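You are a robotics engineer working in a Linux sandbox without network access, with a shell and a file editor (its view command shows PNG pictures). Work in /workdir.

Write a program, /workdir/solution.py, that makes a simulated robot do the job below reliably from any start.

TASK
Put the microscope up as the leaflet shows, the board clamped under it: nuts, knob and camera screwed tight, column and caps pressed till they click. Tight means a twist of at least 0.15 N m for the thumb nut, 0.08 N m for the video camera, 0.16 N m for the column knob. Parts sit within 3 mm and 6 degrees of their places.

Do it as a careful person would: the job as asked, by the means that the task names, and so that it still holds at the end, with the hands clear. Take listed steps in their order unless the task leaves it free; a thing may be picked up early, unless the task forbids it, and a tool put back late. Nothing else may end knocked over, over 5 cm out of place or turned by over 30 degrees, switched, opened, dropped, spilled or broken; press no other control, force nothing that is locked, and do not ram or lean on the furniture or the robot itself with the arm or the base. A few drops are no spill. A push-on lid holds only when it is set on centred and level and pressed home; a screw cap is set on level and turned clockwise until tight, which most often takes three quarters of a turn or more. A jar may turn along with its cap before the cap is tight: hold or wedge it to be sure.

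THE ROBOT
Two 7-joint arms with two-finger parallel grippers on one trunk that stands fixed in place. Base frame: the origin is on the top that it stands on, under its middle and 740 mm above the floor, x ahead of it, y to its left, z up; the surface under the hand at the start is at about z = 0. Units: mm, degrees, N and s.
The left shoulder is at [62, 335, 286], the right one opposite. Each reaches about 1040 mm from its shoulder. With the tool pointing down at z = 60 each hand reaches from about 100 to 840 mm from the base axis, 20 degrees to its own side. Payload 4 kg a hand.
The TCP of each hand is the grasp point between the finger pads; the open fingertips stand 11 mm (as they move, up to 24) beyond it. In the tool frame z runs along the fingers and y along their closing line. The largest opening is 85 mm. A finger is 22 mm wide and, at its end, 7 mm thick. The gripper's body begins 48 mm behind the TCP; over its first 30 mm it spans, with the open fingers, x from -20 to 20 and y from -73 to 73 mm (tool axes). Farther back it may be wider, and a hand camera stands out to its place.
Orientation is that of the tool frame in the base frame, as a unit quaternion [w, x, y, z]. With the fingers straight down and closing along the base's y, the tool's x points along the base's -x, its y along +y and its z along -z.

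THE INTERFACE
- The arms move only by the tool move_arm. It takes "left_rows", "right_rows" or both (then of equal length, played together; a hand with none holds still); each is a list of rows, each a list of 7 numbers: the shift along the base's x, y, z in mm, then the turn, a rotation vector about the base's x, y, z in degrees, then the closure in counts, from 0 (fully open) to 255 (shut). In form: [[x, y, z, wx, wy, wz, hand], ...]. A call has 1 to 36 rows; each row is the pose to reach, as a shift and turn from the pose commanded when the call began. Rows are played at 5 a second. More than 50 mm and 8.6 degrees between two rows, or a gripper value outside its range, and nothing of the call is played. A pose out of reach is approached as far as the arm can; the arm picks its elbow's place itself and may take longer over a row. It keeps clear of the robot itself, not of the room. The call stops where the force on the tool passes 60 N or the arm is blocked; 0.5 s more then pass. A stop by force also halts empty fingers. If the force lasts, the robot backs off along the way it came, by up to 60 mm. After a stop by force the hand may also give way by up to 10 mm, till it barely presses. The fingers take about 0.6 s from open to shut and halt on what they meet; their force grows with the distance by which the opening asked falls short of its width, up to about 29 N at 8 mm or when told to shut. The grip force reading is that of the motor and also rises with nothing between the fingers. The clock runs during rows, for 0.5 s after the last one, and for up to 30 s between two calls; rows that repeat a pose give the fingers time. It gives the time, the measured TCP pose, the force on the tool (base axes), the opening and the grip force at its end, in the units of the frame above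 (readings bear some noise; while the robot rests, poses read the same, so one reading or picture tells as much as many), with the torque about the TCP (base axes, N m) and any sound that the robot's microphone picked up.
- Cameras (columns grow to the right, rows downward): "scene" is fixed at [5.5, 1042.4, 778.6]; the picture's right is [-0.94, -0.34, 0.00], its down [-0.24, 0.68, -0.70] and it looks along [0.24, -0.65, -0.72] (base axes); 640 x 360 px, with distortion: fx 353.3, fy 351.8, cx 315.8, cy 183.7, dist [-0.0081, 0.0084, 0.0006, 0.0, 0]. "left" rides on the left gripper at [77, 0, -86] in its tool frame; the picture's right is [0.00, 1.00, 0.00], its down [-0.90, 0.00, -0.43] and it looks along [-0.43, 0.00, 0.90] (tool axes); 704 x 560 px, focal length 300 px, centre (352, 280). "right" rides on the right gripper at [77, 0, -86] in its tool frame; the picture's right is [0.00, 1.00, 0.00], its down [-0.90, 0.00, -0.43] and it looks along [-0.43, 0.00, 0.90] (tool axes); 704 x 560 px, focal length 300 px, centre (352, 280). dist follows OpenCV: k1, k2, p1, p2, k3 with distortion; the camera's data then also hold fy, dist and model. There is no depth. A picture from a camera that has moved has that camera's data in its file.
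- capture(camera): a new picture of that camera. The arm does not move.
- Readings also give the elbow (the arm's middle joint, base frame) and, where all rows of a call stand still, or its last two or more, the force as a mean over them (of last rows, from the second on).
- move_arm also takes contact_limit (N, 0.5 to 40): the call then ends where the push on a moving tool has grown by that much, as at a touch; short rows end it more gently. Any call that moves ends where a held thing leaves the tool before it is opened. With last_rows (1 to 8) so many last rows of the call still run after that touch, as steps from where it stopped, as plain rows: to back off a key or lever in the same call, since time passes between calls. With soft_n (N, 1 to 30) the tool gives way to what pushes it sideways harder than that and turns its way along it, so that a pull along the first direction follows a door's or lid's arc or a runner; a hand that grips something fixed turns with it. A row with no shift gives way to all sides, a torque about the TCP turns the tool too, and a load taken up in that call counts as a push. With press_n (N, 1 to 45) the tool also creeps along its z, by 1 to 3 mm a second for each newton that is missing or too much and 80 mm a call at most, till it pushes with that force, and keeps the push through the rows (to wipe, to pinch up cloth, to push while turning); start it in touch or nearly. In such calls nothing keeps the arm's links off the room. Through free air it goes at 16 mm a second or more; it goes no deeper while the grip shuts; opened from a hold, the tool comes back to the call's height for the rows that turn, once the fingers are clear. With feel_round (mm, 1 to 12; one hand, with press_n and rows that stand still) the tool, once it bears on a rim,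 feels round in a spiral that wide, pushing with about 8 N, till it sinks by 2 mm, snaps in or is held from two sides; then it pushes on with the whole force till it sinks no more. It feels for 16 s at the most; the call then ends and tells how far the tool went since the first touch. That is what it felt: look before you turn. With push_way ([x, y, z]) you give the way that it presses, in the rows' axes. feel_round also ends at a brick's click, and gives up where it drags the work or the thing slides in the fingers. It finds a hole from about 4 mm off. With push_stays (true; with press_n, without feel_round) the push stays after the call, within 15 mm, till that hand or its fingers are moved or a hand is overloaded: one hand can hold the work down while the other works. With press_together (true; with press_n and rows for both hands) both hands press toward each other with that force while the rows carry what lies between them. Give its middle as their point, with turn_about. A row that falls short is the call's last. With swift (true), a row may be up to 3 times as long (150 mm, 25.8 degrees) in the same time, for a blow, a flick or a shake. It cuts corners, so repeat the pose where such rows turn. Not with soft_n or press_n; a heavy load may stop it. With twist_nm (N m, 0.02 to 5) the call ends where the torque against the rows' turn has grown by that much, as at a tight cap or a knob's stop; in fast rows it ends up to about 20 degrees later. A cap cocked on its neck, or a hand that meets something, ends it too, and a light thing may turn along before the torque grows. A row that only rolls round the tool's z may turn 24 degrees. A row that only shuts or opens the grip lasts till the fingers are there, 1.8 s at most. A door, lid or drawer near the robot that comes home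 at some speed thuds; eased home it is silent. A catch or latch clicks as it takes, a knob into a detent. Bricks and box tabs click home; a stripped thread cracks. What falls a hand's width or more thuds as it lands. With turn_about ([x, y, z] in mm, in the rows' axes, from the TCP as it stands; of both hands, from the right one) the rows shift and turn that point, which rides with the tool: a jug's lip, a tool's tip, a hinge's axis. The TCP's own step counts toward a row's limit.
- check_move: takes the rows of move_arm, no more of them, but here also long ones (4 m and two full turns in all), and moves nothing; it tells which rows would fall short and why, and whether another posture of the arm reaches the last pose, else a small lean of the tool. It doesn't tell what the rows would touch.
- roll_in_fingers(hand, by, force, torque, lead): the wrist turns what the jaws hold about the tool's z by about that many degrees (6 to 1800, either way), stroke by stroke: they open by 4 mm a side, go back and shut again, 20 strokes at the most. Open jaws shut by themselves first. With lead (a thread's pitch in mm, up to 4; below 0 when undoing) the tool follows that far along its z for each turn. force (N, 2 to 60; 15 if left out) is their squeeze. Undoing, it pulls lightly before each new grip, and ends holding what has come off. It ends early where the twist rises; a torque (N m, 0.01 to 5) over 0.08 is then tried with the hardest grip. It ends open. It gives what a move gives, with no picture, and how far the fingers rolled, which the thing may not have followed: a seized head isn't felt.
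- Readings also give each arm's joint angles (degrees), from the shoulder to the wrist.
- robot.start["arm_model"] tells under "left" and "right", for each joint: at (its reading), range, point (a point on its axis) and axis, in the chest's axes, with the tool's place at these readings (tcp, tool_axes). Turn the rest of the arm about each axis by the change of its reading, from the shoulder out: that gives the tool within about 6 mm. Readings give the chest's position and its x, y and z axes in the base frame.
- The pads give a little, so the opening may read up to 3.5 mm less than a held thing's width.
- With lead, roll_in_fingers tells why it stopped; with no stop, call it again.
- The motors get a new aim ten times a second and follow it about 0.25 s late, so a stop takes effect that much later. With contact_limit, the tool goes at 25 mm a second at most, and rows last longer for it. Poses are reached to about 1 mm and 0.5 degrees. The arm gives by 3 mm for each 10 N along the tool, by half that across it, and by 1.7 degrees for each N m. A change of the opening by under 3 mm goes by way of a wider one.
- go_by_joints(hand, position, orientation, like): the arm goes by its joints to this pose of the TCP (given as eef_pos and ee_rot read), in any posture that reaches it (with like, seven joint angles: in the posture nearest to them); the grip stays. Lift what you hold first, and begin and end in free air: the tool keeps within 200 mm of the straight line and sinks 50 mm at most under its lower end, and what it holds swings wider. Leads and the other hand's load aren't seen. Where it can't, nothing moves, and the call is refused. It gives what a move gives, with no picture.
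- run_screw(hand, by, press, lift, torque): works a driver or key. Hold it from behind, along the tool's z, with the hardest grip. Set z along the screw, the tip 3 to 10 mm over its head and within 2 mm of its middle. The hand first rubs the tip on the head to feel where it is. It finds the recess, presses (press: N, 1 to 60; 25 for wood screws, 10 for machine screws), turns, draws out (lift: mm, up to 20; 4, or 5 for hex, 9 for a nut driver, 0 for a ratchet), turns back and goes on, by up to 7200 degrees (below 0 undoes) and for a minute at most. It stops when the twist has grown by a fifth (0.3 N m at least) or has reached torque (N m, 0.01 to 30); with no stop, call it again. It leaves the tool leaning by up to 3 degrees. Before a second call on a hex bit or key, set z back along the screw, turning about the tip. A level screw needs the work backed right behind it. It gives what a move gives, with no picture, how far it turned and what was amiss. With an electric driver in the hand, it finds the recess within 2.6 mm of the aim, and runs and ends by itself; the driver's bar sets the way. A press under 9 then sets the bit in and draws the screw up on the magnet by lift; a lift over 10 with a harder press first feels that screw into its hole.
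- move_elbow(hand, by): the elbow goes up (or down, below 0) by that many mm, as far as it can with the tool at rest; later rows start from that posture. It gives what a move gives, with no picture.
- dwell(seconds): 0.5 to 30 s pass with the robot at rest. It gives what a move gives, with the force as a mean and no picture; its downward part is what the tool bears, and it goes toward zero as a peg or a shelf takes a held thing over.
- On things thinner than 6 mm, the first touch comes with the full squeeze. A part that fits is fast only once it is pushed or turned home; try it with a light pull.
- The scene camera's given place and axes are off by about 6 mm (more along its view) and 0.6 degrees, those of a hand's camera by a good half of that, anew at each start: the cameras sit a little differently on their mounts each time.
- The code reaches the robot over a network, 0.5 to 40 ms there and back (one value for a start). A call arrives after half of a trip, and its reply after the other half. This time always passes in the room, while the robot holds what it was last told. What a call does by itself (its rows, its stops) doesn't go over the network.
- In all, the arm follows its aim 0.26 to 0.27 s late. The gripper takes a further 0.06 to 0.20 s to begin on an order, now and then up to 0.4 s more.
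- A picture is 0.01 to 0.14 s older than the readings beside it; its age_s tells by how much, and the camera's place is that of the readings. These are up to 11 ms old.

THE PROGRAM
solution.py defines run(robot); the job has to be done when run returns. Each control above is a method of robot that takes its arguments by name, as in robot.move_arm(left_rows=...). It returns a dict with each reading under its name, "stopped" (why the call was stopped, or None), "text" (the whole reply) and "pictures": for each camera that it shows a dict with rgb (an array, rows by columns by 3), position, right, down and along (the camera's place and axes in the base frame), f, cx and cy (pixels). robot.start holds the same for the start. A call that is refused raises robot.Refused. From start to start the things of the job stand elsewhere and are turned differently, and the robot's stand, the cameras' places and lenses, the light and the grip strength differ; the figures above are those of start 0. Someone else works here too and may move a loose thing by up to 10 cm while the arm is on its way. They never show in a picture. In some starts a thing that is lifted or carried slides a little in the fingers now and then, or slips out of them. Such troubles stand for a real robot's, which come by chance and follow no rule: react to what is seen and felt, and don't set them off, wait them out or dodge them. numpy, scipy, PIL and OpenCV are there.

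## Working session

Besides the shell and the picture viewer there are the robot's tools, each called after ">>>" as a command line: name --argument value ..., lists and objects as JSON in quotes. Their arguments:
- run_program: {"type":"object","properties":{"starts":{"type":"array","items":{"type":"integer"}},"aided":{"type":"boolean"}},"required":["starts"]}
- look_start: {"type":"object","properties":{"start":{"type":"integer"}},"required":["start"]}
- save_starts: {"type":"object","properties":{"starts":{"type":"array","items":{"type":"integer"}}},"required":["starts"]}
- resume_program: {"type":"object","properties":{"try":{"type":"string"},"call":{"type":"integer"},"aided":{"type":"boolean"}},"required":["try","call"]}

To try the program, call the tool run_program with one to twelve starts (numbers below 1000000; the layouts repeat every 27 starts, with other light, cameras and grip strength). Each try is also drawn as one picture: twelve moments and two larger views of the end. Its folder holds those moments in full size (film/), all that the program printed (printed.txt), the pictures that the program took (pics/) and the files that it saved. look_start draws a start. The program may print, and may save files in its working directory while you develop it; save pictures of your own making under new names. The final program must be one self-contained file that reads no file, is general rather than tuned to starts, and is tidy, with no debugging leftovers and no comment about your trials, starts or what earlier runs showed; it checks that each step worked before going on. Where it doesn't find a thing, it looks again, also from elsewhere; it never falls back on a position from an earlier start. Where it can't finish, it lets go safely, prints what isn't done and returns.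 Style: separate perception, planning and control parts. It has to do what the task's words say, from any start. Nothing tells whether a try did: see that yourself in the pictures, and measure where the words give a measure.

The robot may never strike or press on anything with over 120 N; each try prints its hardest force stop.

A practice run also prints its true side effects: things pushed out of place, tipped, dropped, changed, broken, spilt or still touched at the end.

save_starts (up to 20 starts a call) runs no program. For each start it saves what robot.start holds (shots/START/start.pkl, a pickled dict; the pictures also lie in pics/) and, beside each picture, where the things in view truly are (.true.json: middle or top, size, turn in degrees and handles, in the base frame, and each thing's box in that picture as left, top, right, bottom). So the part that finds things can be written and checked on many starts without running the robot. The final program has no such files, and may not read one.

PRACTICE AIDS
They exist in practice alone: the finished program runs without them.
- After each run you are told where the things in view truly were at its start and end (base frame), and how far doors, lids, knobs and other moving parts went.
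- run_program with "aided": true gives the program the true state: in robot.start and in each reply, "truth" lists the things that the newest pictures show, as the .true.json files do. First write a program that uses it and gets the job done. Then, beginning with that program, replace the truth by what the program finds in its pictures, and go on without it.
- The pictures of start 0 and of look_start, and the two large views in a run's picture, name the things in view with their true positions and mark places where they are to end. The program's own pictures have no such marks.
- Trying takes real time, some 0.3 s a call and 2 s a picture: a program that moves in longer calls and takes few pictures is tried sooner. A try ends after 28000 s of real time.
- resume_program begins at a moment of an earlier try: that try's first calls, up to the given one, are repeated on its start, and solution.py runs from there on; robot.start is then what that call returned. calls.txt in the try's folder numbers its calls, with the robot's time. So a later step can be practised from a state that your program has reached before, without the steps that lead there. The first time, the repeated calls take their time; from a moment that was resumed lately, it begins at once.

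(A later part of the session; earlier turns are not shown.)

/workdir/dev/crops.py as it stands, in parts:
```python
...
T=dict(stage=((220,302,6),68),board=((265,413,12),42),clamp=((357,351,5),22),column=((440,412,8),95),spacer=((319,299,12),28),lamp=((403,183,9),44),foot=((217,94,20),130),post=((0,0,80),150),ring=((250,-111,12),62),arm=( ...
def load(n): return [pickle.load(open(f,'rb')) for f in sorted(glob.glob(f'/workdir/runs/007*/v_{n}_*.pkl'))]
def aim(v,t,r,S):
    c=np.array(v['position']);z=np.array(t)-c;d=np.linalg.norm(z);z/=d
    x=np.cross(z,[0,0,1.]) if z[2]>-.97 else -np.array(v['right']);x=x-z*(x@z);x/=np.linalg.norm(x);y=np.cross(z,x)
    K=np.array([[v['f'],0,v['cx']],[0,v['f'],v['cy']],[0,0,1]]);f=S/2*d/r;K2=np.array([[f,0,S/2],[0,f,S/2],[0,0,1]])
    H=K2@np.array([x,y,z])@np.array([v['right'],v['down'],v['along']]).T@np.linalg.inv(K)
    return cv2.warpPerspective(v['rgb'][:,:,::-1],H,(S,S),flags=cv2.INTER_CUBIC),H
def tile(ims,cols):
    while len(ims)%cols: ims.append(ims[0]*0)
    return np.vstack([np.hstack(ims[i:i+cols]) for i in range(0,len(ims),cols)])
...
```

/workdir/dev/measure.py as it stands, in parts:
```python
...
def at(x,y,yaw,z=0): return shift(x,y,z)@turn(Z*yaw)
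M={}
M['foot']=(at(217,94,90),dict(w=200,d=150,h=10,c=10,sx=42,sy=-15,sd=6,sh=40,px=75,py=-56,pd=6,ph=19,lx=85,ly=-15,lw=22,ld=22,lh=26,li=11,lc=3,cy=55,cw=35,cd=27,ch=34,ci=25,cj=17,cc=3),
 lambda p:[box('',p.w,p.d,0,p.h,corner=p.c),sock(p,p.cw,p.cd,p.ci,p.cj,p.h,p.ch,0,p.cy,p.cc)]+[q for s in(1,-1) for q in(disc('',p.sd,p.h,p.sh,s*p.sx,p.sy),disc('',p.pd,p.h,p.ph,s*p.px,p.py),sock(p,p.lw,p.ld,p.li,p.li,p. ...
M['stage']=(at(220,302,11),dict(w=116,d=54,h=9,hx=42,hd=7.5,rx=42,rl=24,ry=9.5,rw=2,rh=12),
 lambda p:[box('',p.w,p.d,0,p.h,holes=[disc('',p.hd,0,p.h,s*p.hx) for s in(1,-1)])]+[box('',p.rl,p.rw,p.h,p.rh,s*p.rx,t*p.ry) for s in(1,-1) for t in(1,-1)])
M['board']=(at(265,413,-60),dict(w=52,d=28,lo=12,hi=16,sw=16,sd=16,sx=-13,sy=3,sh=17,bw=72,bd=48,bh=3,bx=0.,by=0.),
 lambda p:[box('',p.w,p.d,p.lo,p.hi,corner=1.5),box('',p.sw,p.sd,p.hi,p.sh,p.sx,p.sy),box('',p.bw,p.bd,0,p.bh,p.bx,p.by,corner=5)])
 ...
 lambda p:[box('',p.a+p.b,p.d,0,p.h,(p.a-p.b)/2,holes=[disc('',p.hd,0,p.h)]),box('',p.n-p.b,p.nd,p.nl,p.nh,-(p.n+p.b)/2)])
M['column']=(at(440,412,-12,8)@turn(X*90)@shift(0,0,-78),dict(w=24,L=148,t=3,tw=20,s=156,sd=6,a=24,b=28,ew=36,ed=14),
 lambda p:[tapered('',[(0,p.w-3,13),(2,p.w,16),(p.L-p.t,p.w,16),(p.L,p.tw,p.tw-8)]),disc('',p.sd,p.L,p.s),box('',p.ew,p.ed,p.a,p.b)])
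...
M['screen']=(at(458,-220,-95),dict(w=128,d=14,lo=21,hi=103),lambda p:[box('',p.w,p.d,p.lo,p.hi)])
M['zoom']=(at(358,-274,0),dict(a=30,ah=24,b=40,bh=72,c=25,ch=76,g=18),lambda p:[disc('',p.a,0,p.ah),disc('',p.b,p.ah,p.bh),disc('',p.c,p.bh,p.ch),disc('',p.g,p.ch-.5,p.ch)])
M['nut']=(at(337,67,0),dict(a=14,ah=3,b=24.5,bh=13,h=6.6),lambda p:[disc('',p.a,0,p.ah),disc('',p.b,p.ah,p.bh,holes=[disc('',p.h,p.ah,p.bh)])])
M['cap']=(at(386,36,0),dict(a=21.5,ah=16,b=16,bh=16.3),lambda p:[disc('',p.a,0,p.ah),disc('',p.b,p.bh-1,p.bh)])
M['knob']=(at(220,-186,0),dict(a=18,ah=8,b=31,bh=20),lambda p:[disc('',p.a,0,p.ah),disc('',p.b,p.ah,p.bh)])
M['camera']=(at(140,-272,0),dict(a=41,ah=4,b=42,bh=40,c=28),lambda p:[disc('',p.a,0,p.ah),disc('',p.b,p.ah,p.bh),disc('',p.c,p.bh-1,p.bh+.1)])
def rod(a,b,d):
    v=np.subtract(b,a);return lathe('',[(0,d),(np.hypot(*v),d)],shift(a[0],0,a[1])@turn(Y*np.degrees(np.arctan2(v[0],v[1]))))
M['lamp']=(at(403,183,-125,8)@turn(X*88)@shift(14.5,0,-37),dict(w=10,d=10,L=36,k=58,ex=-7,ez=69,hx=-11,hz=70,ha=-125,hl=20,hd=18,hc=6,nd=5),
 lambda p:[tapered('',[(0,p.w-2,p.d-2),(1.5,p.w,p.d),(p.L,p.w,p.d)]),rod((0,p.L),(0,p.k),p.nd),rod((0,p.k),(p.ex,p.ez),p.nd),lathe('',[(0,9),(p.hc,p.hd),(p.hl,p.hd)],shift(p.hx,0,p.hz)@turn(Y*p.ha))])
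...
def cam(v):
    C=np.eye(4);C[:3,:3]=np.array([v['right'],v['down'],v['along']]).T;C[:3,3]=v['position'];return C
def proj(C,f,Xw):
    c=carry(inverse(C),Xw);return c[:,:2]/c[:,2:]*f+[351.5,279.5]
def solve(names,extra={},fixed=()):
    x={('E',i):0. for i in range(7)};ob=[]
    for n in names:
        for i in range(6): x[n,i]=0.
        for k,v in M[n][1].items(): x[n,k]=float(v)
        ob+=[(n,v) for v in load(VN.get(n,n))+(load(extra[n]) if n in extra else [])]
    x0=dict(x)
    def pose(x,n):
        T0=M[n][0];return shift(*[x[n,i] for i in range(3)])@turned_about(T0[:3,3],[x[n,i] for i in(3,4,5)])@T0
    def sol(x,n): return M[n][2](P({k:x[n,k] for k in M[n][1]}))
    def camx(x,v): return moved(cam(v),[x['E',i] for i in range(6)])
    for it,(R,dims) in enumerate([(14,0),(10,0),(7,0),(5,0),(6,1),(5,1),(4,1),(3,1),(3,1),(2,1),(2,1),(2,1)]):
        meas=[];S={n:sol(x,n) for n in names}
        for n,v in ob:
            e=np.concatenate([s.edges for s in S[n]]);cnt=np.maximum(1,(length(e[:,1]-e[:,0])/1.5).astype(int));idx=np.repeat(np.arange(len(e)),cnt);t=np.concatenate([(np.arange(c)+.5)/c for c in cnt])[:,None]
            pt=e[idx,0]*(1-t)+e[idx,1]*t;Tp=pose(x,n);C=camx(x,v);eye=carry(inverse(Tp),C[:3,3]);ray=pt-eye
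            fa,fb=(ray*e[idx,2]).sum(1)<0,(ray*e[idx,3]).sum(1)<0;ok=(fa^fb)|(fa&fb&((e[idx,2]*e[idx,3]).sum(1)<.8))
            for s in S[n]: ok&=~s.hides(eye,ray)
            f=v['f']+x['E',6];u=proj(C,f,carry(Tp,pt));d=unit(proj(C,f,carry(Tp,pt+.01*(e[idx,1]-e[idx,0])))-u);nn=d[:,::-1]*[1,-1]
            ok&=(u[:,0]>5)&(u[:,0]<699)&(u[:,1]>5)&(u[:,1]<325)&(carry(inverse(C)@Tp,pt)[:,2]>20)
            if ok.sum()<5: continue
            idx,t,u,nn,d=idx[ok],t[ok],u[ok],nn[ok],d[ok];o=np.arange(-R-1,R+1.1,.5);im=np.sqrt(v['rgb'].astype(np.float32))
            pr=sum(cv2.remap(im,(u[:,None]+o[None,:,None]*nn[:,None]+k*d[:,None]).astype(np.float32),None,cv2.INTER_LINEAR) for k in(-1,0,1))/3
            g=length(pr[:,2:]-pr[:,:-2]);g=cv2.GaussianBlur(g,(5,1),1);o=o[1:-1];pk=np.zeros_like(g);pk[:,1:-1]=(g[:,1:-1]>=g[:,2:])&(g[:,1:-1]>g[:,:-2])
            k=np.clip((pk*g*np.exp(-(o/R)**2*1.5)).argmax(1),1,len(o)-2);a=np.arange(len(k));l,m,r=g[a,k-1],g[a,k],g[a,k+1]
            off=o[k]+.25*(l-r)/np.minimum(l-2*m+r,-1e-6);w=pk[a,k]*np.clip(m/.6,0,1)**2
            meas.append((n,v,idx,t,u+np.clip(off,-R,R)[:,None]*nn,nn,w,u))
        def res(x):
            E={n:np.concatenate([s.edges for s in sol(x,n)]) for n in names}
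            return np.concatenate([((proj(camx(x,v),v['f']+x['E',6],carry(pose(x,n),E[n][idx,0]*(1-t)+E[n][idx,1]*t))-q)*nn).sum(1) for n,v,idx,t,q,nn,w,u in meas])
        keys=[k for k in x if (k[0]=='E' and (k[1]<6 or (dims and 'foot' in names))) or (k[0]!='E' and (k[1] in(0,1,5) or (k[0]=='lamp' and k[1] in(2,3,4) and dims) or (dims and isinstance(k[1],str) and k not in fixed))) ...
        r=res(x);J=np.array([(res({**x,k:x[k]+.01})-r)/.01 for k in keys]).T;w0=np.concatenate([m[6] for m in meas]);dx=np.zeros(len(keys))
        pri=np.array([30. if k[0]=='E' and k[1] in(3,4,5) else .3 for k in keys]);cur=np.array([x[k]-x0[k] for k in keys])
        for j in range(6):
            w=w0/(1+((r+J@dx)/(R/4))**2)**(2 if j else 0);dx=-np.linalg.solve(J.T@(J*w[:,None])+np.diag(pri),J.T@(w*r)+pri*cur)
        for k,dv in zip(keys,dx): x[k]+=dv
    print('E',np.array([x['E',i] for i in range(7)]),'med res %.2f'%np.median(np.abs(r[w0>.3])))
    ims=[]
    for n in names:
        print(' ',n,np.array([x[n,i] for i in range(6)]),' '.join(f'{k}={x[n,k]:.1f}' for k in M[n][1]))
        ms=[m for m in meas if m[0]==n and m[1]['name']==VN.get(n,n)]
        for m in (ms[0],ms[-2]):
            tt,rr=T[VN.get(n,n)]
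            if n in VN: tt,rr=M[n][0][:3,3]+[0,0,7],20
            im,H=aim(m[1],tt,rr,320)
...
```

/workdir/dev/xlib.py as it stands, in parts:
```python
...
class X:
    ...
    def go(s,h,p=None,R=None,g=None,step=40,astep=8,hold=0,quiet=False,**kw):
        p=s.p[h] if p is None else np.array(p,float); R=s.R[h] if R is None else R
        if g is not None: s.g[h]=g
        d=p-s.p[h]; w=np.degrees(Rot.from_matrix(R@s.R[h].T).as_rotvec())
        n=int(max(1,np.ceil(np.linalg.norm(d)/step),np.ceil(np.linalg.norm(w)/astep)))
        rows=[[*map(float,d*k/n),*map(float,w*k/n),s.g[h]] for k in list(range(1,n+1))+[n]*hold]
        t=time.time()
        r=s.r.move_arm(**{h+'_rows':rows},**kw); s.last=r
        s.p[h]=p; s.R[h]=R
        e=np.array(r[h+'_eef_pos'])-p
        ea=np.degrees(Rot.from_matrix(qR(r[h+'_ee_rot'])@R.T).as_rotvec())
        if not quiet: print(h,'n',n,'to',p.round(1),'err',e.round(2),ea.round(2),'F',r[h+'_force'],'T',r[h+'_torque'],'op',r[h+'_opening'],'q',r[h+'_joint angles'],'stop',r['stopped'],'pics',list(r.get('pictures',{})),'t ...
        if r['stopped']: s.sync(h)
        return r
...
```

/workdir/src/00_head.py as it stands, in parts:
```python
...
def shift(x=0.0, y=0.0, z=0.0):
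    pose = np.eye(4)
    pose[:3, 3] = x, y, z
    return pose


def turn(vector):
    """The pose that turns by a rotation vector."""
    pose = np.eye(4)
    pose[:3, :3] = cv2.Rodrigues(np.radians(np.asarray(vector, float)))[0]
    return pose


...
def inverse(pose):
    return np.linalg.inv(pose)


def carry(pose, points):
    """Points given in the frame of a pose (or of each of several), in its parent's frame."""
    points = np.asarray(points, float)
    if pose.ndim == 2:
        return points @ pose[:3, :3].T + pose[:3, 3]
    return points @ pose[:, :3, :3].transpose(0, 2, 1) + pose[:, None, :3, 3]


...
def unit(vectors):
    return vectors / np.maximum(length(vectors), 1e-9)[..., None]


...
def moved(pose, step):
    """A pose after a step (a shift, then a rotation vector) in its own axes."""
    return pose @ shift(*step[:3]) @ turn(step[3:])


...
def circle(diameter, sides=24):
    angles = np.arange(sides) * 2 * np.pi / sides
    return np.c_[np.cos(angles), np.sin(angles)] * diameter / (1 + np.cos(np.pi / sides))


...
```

View /workdir/view/a.png

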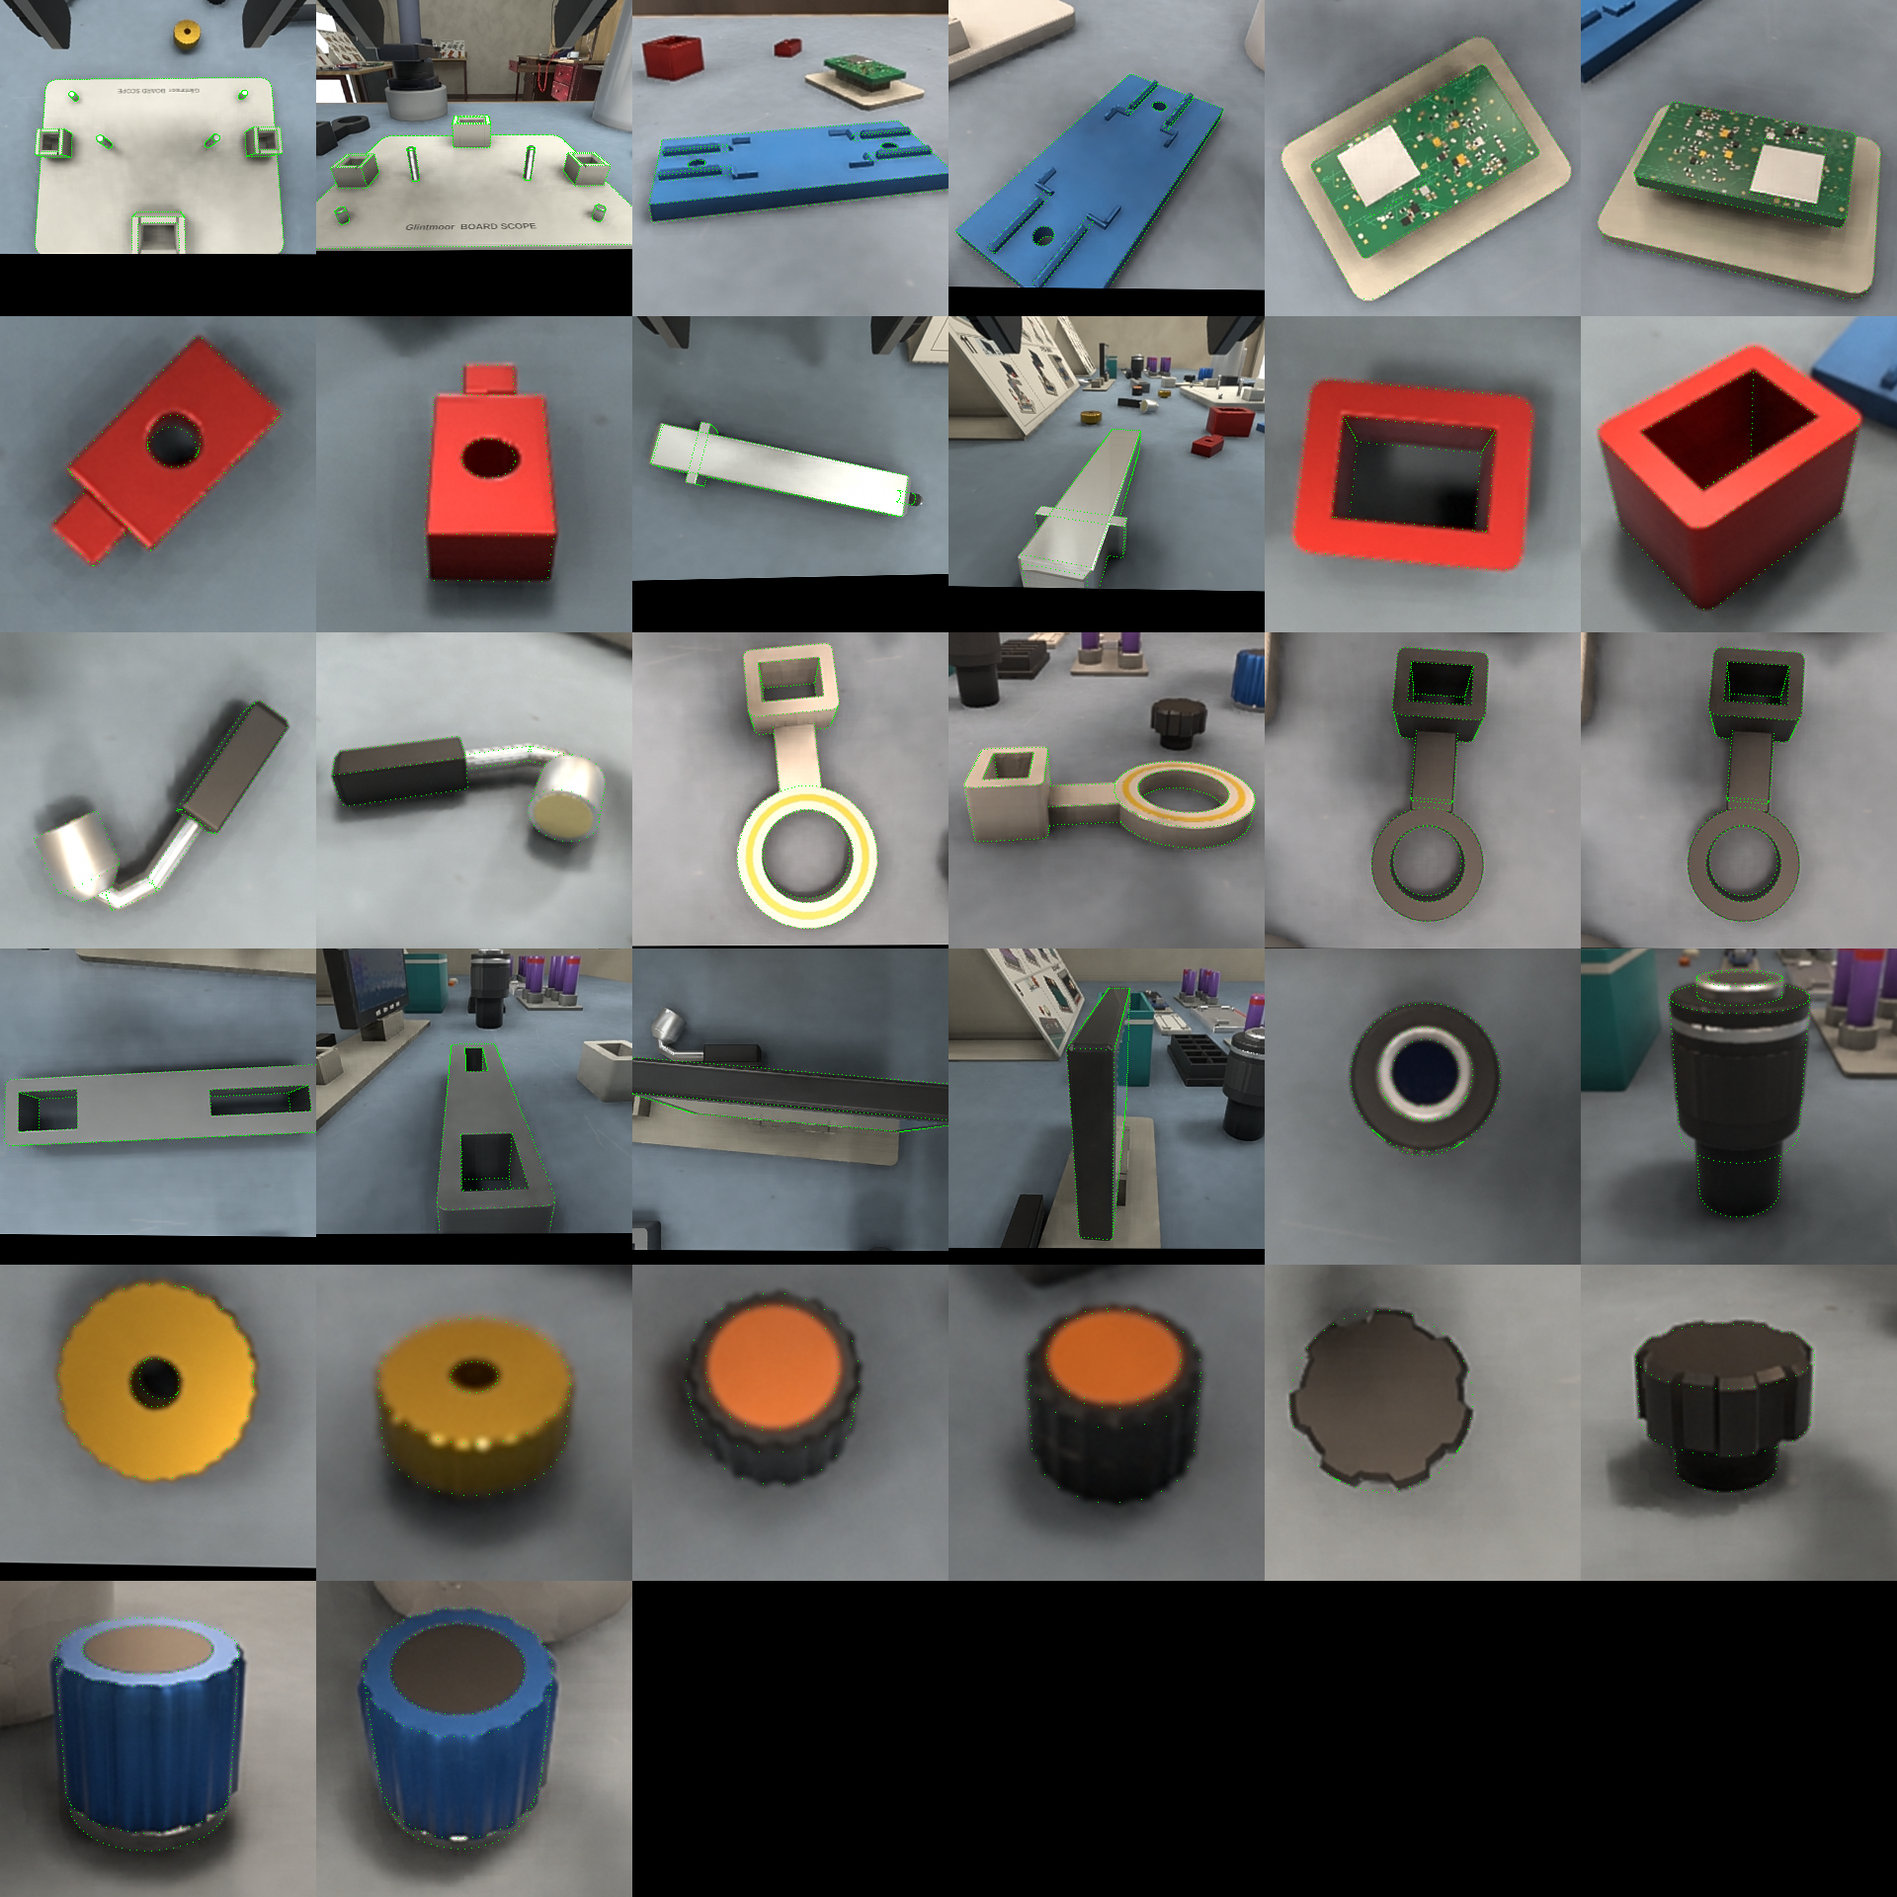

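```bash
cd /workdir/dev; python3 - <<'E'
s=open('measure.py').read()
s=s.replace("def proj(C,f,Xw):\n    c=carry(inverse(C),Xw);return c[:,:2]/c[:,2:]*f+[351.5,279.5]",
"def proj(C,f,Xw):\n    c=carry(inverse(C),Xw);u=c[:,:2]/c[:,2:];return u*(1+f[3]/100*(u*u).sum(1)[:,None])*(300.2+f[0]+np.array([0,f[4]]))+[351.5+f[1],279.5+f[2]]\nimport os;FREE=eval(os.environ.get('FREE','[6]'));PV=int(os.environ.get('PV',0))")
s=s.replace("for i in range(7)};ob","for i in range(14)};ob").replace("v['f']+x['E',6]","[x['E',i] for i in range(6,11)]")
s=s.replace("(dims and 'foot' in names)","(it>2 and k[1] in FREE)").replace("x['E',i] for i in range(7)]","x['E',i] for i in list(range(6))+FREE]")
s=s.replace("    x0=dict(x)\n","    VI={}\n    for n,v in ob:\n        v['id']=VI.setdefault((v['name'],v['el'],v['az']),len(VI))\n        for i in range(3): x['V',100+3*v['id']+i]=0.\n    x0=dict(x)\n")
s=s.replace("return moved(cam(v),","return shift(*[x['V',100+3*v['id']+i]+x['E',11+i] for i in range(3)])@moved(cam(v),")
s=s.replace("keys=[k for k in x if ","keys=[k for k in x if (k[0]=='V' and PV and it>6) or ")
s=s.replace("pri=np.array([30.","pri=np.array([5. if k[0]=='V' else 3.")
s=s.replace("    ims=[]\n    for n in names:","    if PV:\n        d=np.array([[x['V',100+3*j+i] for i in range(3)] for j in VI.values()]);print('  per view sd',d.std(0))\n        if PV>1: print([(k[1:],tuple(d[j].round(1).tolist())) for k,j in VI.items()])\n    ims=[]\n    for n in names:")
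s=s.replace("h=10,c=10,","h=12,c=10,").replace("px=75,py=-56","px=72,py=-57").replace("lh=26,li=11","lh=28,li=12.6").replace("ch=34","ch=36").replace("h=9,hx","h=8,hx").replace("rl=24,ry=9.5,rw=2,rh=12","rl=26,ry=10,rw=2.5,rh=11").replace("L=148,t=3,tw=20,s=156","L=150,t=3,tw=20,s=159").replace("at(440,412,-12,8)","at(440,414.5,-12,8)").replace("at(220,-186,0),dict(a=18,ah=8,b=31,bh=20)","at(216,-189,0),dict(a=19,ah=11,b=31.5,bh=23)").replace("a=41,ah=4,b=42","a=38,ah=5,b=40").replace("w=10,d=10,L=36","w=12,d=12,L=38").replace("x=86,","x=89,").replace("sx=-13","sx=-11").replace("bw=72,bd=48","bw=70,bd=50").replace("ah=24,b=40,bh=72,c=25","ah=26,b=40,bh=71,c=24")
open('measure.py','w').write(s)
E
export OMP_NUM_THREADS=1; A="foot stage,board clamp,column ring,arm bracket,screen zoom,nut,cap"; for F in "[6]" "[6,13]" "[6,7,8,9,10,13]"; do echo $F; FREE=$F python3 measure.py $A | grep ^E; done; FREE="[6,7,8,9,10,13]" PV=1 python3 measure.py $A | grep -E "^E|per view"
```

```text
[6]
E [-2.05  0.38  4.28 -0.06  0.1   0.15 -2.15] med res 0.28
E [ 1.13 -0.15  1.37 -0.    0.1   0.21 -0.13] med res 0.31
E [ 0.88 -0.25 -2.03  0.17 -0.11 -0.14 -0.88] med res 0.33
E [ 3.    0.01 -7.27 -0.13  0.17 -0.07 -0.42] med res 0.27
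E [ 1.37 -0.26  0.53  0.08  0.07  0.1  -0.84] med res 0.28
E [ 1.46 -2.92 -3.35 -0.1  -0.33 -0.15 -3.05] med res 0.47
[6,13]
E [-2.05  0.39  4.26 -0.06  0.1   0.15 -2.16 -0.43] med res 0.28
E [ 1.13  0.04  1.22 -0.03  0.08  0.21 -0.07 -0.49] med res 0.27
E [ 0.79 -0.36 -1.89  0.2  -0.06 -0.18 -0.33  0.14] med res 0.32
E [ 3.    0.07 -7.2  -0.06  0.17 -0.07 -0.32  0.6 ] med res 0.25
E [ 1.42 -0.14  0.3   0.12  0.04  0.11 -0.56  0.6 ] med res 0.27
E [ 1.51 -3.02 -3.02 -0.07 -0.36 -0.14 -2.18 -0.44] med res 0.46
[6,7,8,9,10,13]
E [-1.95  0.71  4.14  0.12  0.09  0.16 -2.02  0.21 -0.65  0.15 -0.73 -0.31] med res 0.28
E [ 1.23  0.22  1.48 -0.01  0.09  0.22 -0.21  0.35  0.13 -0.1  -1.27 -0.43] med res 0.26
E [ 0.77 -0.14 -2.52  0.13 -0.06 -0.21  1.   -0.07  0.72  0.34 -0.64  0.13] med res 0.33
E [ 3.11  0.14 -7.15  0.04  0.21 -0.07 -0.42  0.51 -0.48  0.06 -0.17  0.61] med res 0.24
E [ 1.4  -0.03  0.16  0.03  0.11  0.11 -0.64  0.33  0.46 -0.2  -0.44  0.62] med res 0.26
E [ 1.5  -3.03 -2.8  -0.01 -0.37 -0.16 -2.35 -0.1  -0.45 -0.37 -0.37 -0.32] med res 0.46
E [-2.01  0.64  3.49  0.16  0.07  0.16 -1.34 -0.03 -1.    0.26 -0.28 -0.45] med res 0.15
  per view sd [0.2  0.11 0.2 ]
E [ 1.26  0.11  1.56  0.04  0.07  0.29 -0.64  0.23 -0.   -0.05 -0.13 -0.36] med res 0.14
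  per view sd [0.12 0.11 0.15]
E [ 0.65 -0.15 -2.19  0.16  0.09 -0.27 -0.46  0.3   0.01  0.07 -0.65 -0.43] med res 0.20
  per view sd [0.18 0.18 0.24]
E [ 2.99 -0.07 -6.72 -0.11  0.12 -0.11 -0.57 -0.23  0.27  0.01 -0.19  0.69] med res 0.16
  per view sd [0.13 0.09 0.11]
E [ 1.43 -0.34  1.46 -0.07  0.06  0.12 -1.13  0.22  0.94 -0.2  -0.82  0.46] med res 0.15
  per view sd [0.13 0.11 0.23]
E [ 1.37 -2.65 -3.12  0.05 -0.32 -0.24 -2.01 -0.3  -0.12  0.26 -1.25 -0.03] med res 0.36
  per view sd [0.16 0.14 0.12]
```

```bash
cd /workdir/dev; export OMP_NUM_THREADS=1; FREE="[6,13]" PV=1 python3 measure.py foot stage,board clamp,column spacer,lamp ring,arm bracket,screen zoom,nut,cap knob,camera | tee ../dims.txt
cat > rect.py <<'E'
from measure import *
def rect(v,E,T,x0,x1,y0,y1,s,g=5):
    C=shift(0,0,E[7])@moved(cam(v),E[:6]);xs,ys=np.meshgrid(np.arange(x0,x1,1/s),np.arange(y1,y0,-1/s))
    u=proj(C,[E[6],0,0,0,0],carry(T,np.c_[xs.ravel(),ys.ravel(),0*xs.ravel()])).reshape(*xs.shape,2).astype(np.float32)
    im=cv2.remap(np.ascontiguousarray(v['rgb'][:,:,::-1]),u,None,cv2.INTER_CUBIC);im=(255*(im/255.)**.8).astype(np.uint8)
    for a in range(-(-x0//g)*g,x1,g):
        for b in range(-(-y0//g)*g,y1,g): cv2.circle(im,(int((a-x0)*s),int((y1-b)*s)),1 if a and b else 2,(0,255,0),-1)
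        if a%(2*g)==0: cv2.putText(im,str(a),(int((a-x0)*s)-8,10),0,.35,(0,255,255))
    for b in range(-(-y0//(2*g))*2*g,y1,2*g): cv2.putText(im,str(b),(0,int((y1-b)*s)+3),0,.35,(0,255,255))
    o=np.zeros((480,480,3),np.uint8);o[:im.shape[0],:im.shape[1]]=im[:480,:480];return o
import re
EE=[np.array(l.split('[')[1].split(']')[0].split(),float) for l in open('../dims.txt') if l[0]=='E']
ims=[rect(load('stage')[3],EE[1],at(220.6,303.2,10.9,11),0,60,-30,30,8),
 rect(load('lamp')[0],EE[3],shift(1,0,0)@M['lamp'][0],-50,30,-2,78,6),
 rect(load('zoom')[4],EE[6],at(359,-274,0)@turn(X*90),-40,40,0,80,6),
 rect(load('screen')[0],EE[5],at(458,-222,-95,4),-200,100,-150,150,1.6,20),
 rect(load('post')[1],EE[0],turn(X*90),-200,200,0,400,1.2,20),
 rect(load('post')[3],EE[0],turn(X*90),-200,200,0,400,1.2,20)]
cv2.imwrite('/workdir/view/a.png',tile(ims,3))
def tri(obs):
    A=np.zeros((3,3));b=np.zeros(3)
    for v,E,u in obs:
        H=aim(v,*T['post'],490)[1];q=np.linalg.inv(H)@[u[0]*1960/1932%490,u[1]*1960/1932%490,1];q=q[:2]/q[2]
        C=moved(cam(v),E[:6]);d=unit(C[:3,:3]@[(q[0]-351.5)/299,(q[1]-279.5)/299,1]);N=np.eye(3)-np.outer(d,d);A+=N;b+=N@C[:3,3]
    return np.linalg.solve(A,b).round()
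p=load('post')
for a,b in(((1281,1758),(1561,1710)),((1333,1708),(1611,1757)),((1281,1778),(1567,1733)),((1115,1583),(1778,1583)),((1199,1665),(1693,1663))): print(tri([(p[1],EE[0],a),(p[3],EE[0],b)]))
c=pickle.load(open('../shots/11/start.pkl','rb'))['pictures']['scene']
for u,v in((418,248),(570,85),(560,20)):
    d=c['along']+c['right']*(u-c['cx'])/c['f']+c['down']*(v-c['cy'])/c['fy'];print('pole',(c['position']-d*c['position'][1]/d[1]).round())
E
python3 rect.py
```

```text
E [-1.98  0.51  3.44 -0.05  0.07  0.16 -1.1  -0.43] med res 0.16
  per view sd [0.2  0.11 0.21]
  foot [-0.34 -1.17  0.    0.    0.    0.06] w=201.2 d=150.6 h=11.7 c=9.6 sx=42.4 sy=-15.0 sd=5.8 sh=37.4 px=73.0 py=-57.4 pd=5.2 ph=20.0 lx=84.9 ly=-15.0 lw=20.9 ld=20.6 lh=28.5 li=13.1 lc=2.6 cy=55.7 cw=36.8 cd=28.8 ch=36.5 ci=24.7 cj=16.6 cc=3.8
E [ 1.22  0.08  1.48  0.03  0.05  0.27 -0.55 -0.34] med res 0.14
  per view sd [0.11 0.11 0.16]
  stage [ 0.54  1.12  0.    0.    0.   -0.2 ] w=116.0 d=53.8 h=7.4 hx=42.0 hd=7.2 rx=42.2 rl=27.6 ry=10.0 rw=2.5 rh=9.8
  board [0.07 1.03 0.   0.   0.   0.49] w=51.9 d=27.9 lo=11.9 hi=15.7 sw=15.9 sd=17.6 sx=-11.0 sy=3.2 sh=16.8 bw=70.0 bd=50.0 bh=3.5 bx=0.0 by=0.0
E [ 0.64 -0.35 -2.21  0.12  0.06 -0.31 -0.58 -0.33] med res 0.20
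  per view sd [0.16 0.15 0.25]
  clamp [-1.13  0.44  0.    0.    0.    0.22] a=13.1 b=12.8 d=15.9 h=9.4 hd=7.3 n=19.8 nd=7.8 nl=4.2 nh=9.4
  column [-0.73 -0.22  0.    0.    0.    0.34] w=24.2 L=151.0 t=3.7 tw=19.6 s=159.3 sd=7.7 a=22.5 b=28.1 ew=35.9 ed=15.7
E [-0.75  0.09  0.84  0.08 -0.32  0.1  -0.53 -0.7 ] med res 0.27
  per view sd [0.11 0.16 0.26]
  spacer [-0.38 -1.    0.    0.    0.   -0.23] w=35.5 d=27.6 h=23.3 iw=24.1 id=16.2 c=3.0
  lamp [ 0.49  0.41 -0.49  4.87 -5.52  0.15] w=11.3 d=11.8 L=37.4 k=58.0 ex=-6.6 ez=68.4 hx=-11.3 hz=68.5 ha=-120.2 hl=19.9 hd=17.9 hc=4.7 nd=4.8
E [ 3.03 -0.13 -6.67 -0.07  0.14 -0.1  -0.64  0.68] med res 0.16
  per view sd [0.12 0.08 0.11]
  ring [-0.9  -0.77  0.    0.    0.   -0.05] w=35.9 d=27.9 h=23.4 iw=24.5 id=16.4 y=-69.8 D=57.6 I=37.5 rh=9.5 aw=17.8 ah=9.1
  arm [-0.9  -0.49  0.    0.    0.   -0.15] w=35.7 d=27.9 h=29.3 iw=24.4 id=16.2 y=-69.8 D=45.4 I=30.5 rh=13.4 aw=17.6 ah=13.2
E [ 1.42 -0.57  1.44  0.07  0.02  0.11 -1.04  0.49] med res 0.15
  per view sd [0.13 0.12 0.25]
  bracket [-0.16 -0.69  0.    0.    0.   -0.35] a=18.1 b=117.3 d=28.2 h=19.8 iw=24.9 id=16.7 x=89.0 sw=41.3 sd=10.9
  screen [ 0.23 -1.47  0.    0.    0.   -0.32] w=127.0 d=13.6 lo=23.3 hi=101.6
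E [ 1.24 -2.86 -3.41 -0.04 -0.19 -0.3  -2.02 -0.14] med res 0.35
  per view sd [0.17 0.15 0.13]
  zoom [ 0.92  0.24  0.    0.    0.   -0.07] a=29.8 ah=29.6 b=40.0 bh=69.8 c=23.7 ch=74.8 g=17.5
  nut [ 1.2   1.    0.    0.    0.   -2.78] a=13.8 ah=2.8 b=24.2 bh=11.7 h=6.0
  cap [ 1.81  0.26  0.    0.    0.   -0.66] a=21.6 ah=13.8 b=16.5 bh=15.3
E [-2.71 -2.94 -1.96 -0.14 -0.19 -0.14  0.21 -0.4 ] med res 0.32
  per view sd [0.13 0.13 0.11]
  knob [-0.43  0.32  0.    0.    0.   -0.45] a=19.5 ah=10.6 b=31.7 bh=22.6
  camera [1.16 0.64 0.   0.   0.   0.34] a=37.8 ah=5.0 b=38.5 bh=39.5 c=27.8
[ 72. -22. 104.]
[ 73.  21. 105.]
[ 74. -21.  87.]
[-81.  -0. 122.]
[ -5.  -1. 101.]
pole [-10.   0. 102.]
pole [-174.    0.  727.]
pole [-118.    0.  829.]
```

View /workdir/view/a.png

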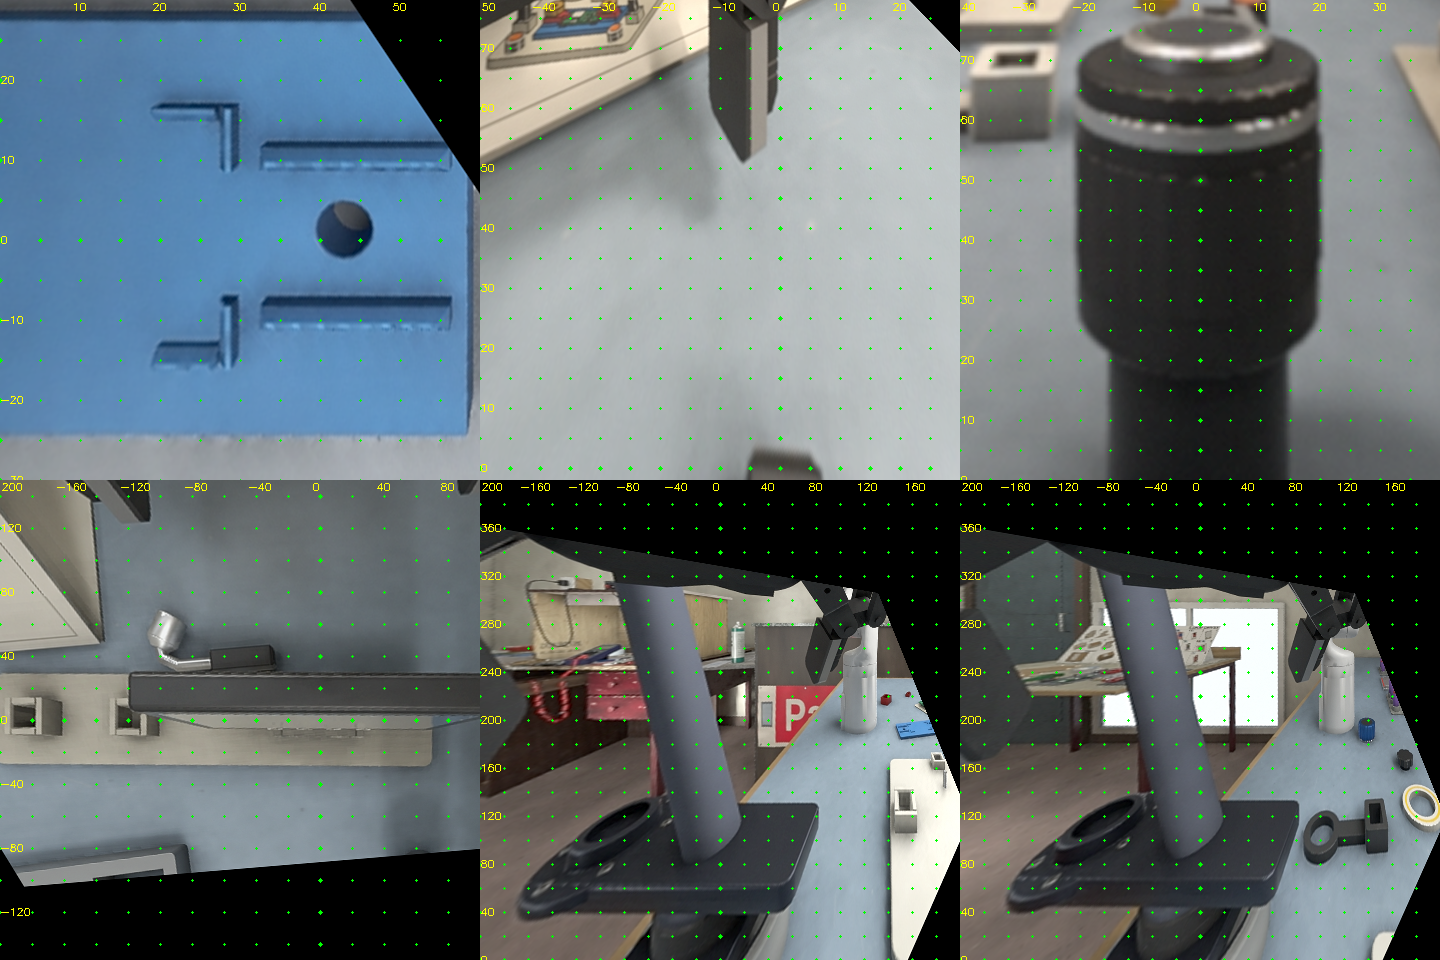

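```bash
cd /workdir
cat > dev/seg0.py <<'E'
import pickle,cv2,numpy as np
from crops import tile
ims=[]
for s,h in ((0,'right'),(1,'left'),(3,'left'),(3,'right'),(8,'right'),(11,'right'),(18,'right'),(20,'right'),(24,'right'),(24,'left'),(21,'left'),(13,'right')):
    p=pickle.load(open(f'../shots/{s}/start.pkl','rb'))['pictures'][h];im=p['rgb'][:400]
    l=np.log(cv2.GaussianBlur(im.astype(np.float32),(0,0),.8)+12)
    gx,gy=cv2.Sobel(l,-1,1,0)/8,cv2.Sobel(l,-1,0,1)/8;g=np.sqrt((gx*gx+gy*gy).mean(2))
    print(s,np.percentile(g,[25,50]).round(4),np.median(im[:250].reshape(-1,3),0),end='; ')
    ims+=[cv2.resize(x,None,fx=.68,fy=.68,interpolation=cv2.INTER_AREA) for x in(im[:,:,::-1],np.repeat(np.clip(g/.05*255,0,255).astype(np.uint8)[...,None],3,2))]
cv2.imwrite('../view/a.png',tile(ims,4))
E
cd dev; python3 seg0.py
```

```text
0 [0.0038 0.0085] [147. 154. 165.]; 1 [0.0028 0.0048] [190. 197. 195.]; 3 [0.0032 0.0086] [101. 105. 104.]; 3 [0.0032 0.0055] [121. 134. 140.]; 8 [0.0039 0.0092] [120. 128. 126.]; 11 [0.0045 0.0107] [91. 95. 93.]; 18 [0.004  0.0082] [124. 132. 134.]; 20 [0.0034 0.008 ] [122. 135. 145.]; 24 [0.004  0.0084] [139. 119. 112.]; 24 [0.0029 0.0052] [111. 126. 143.]; 21 [0.0031 0.007 ] [155. 163. 168.]; 13 [0.0039 0.0088] [120. 119. 113.]; 
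```

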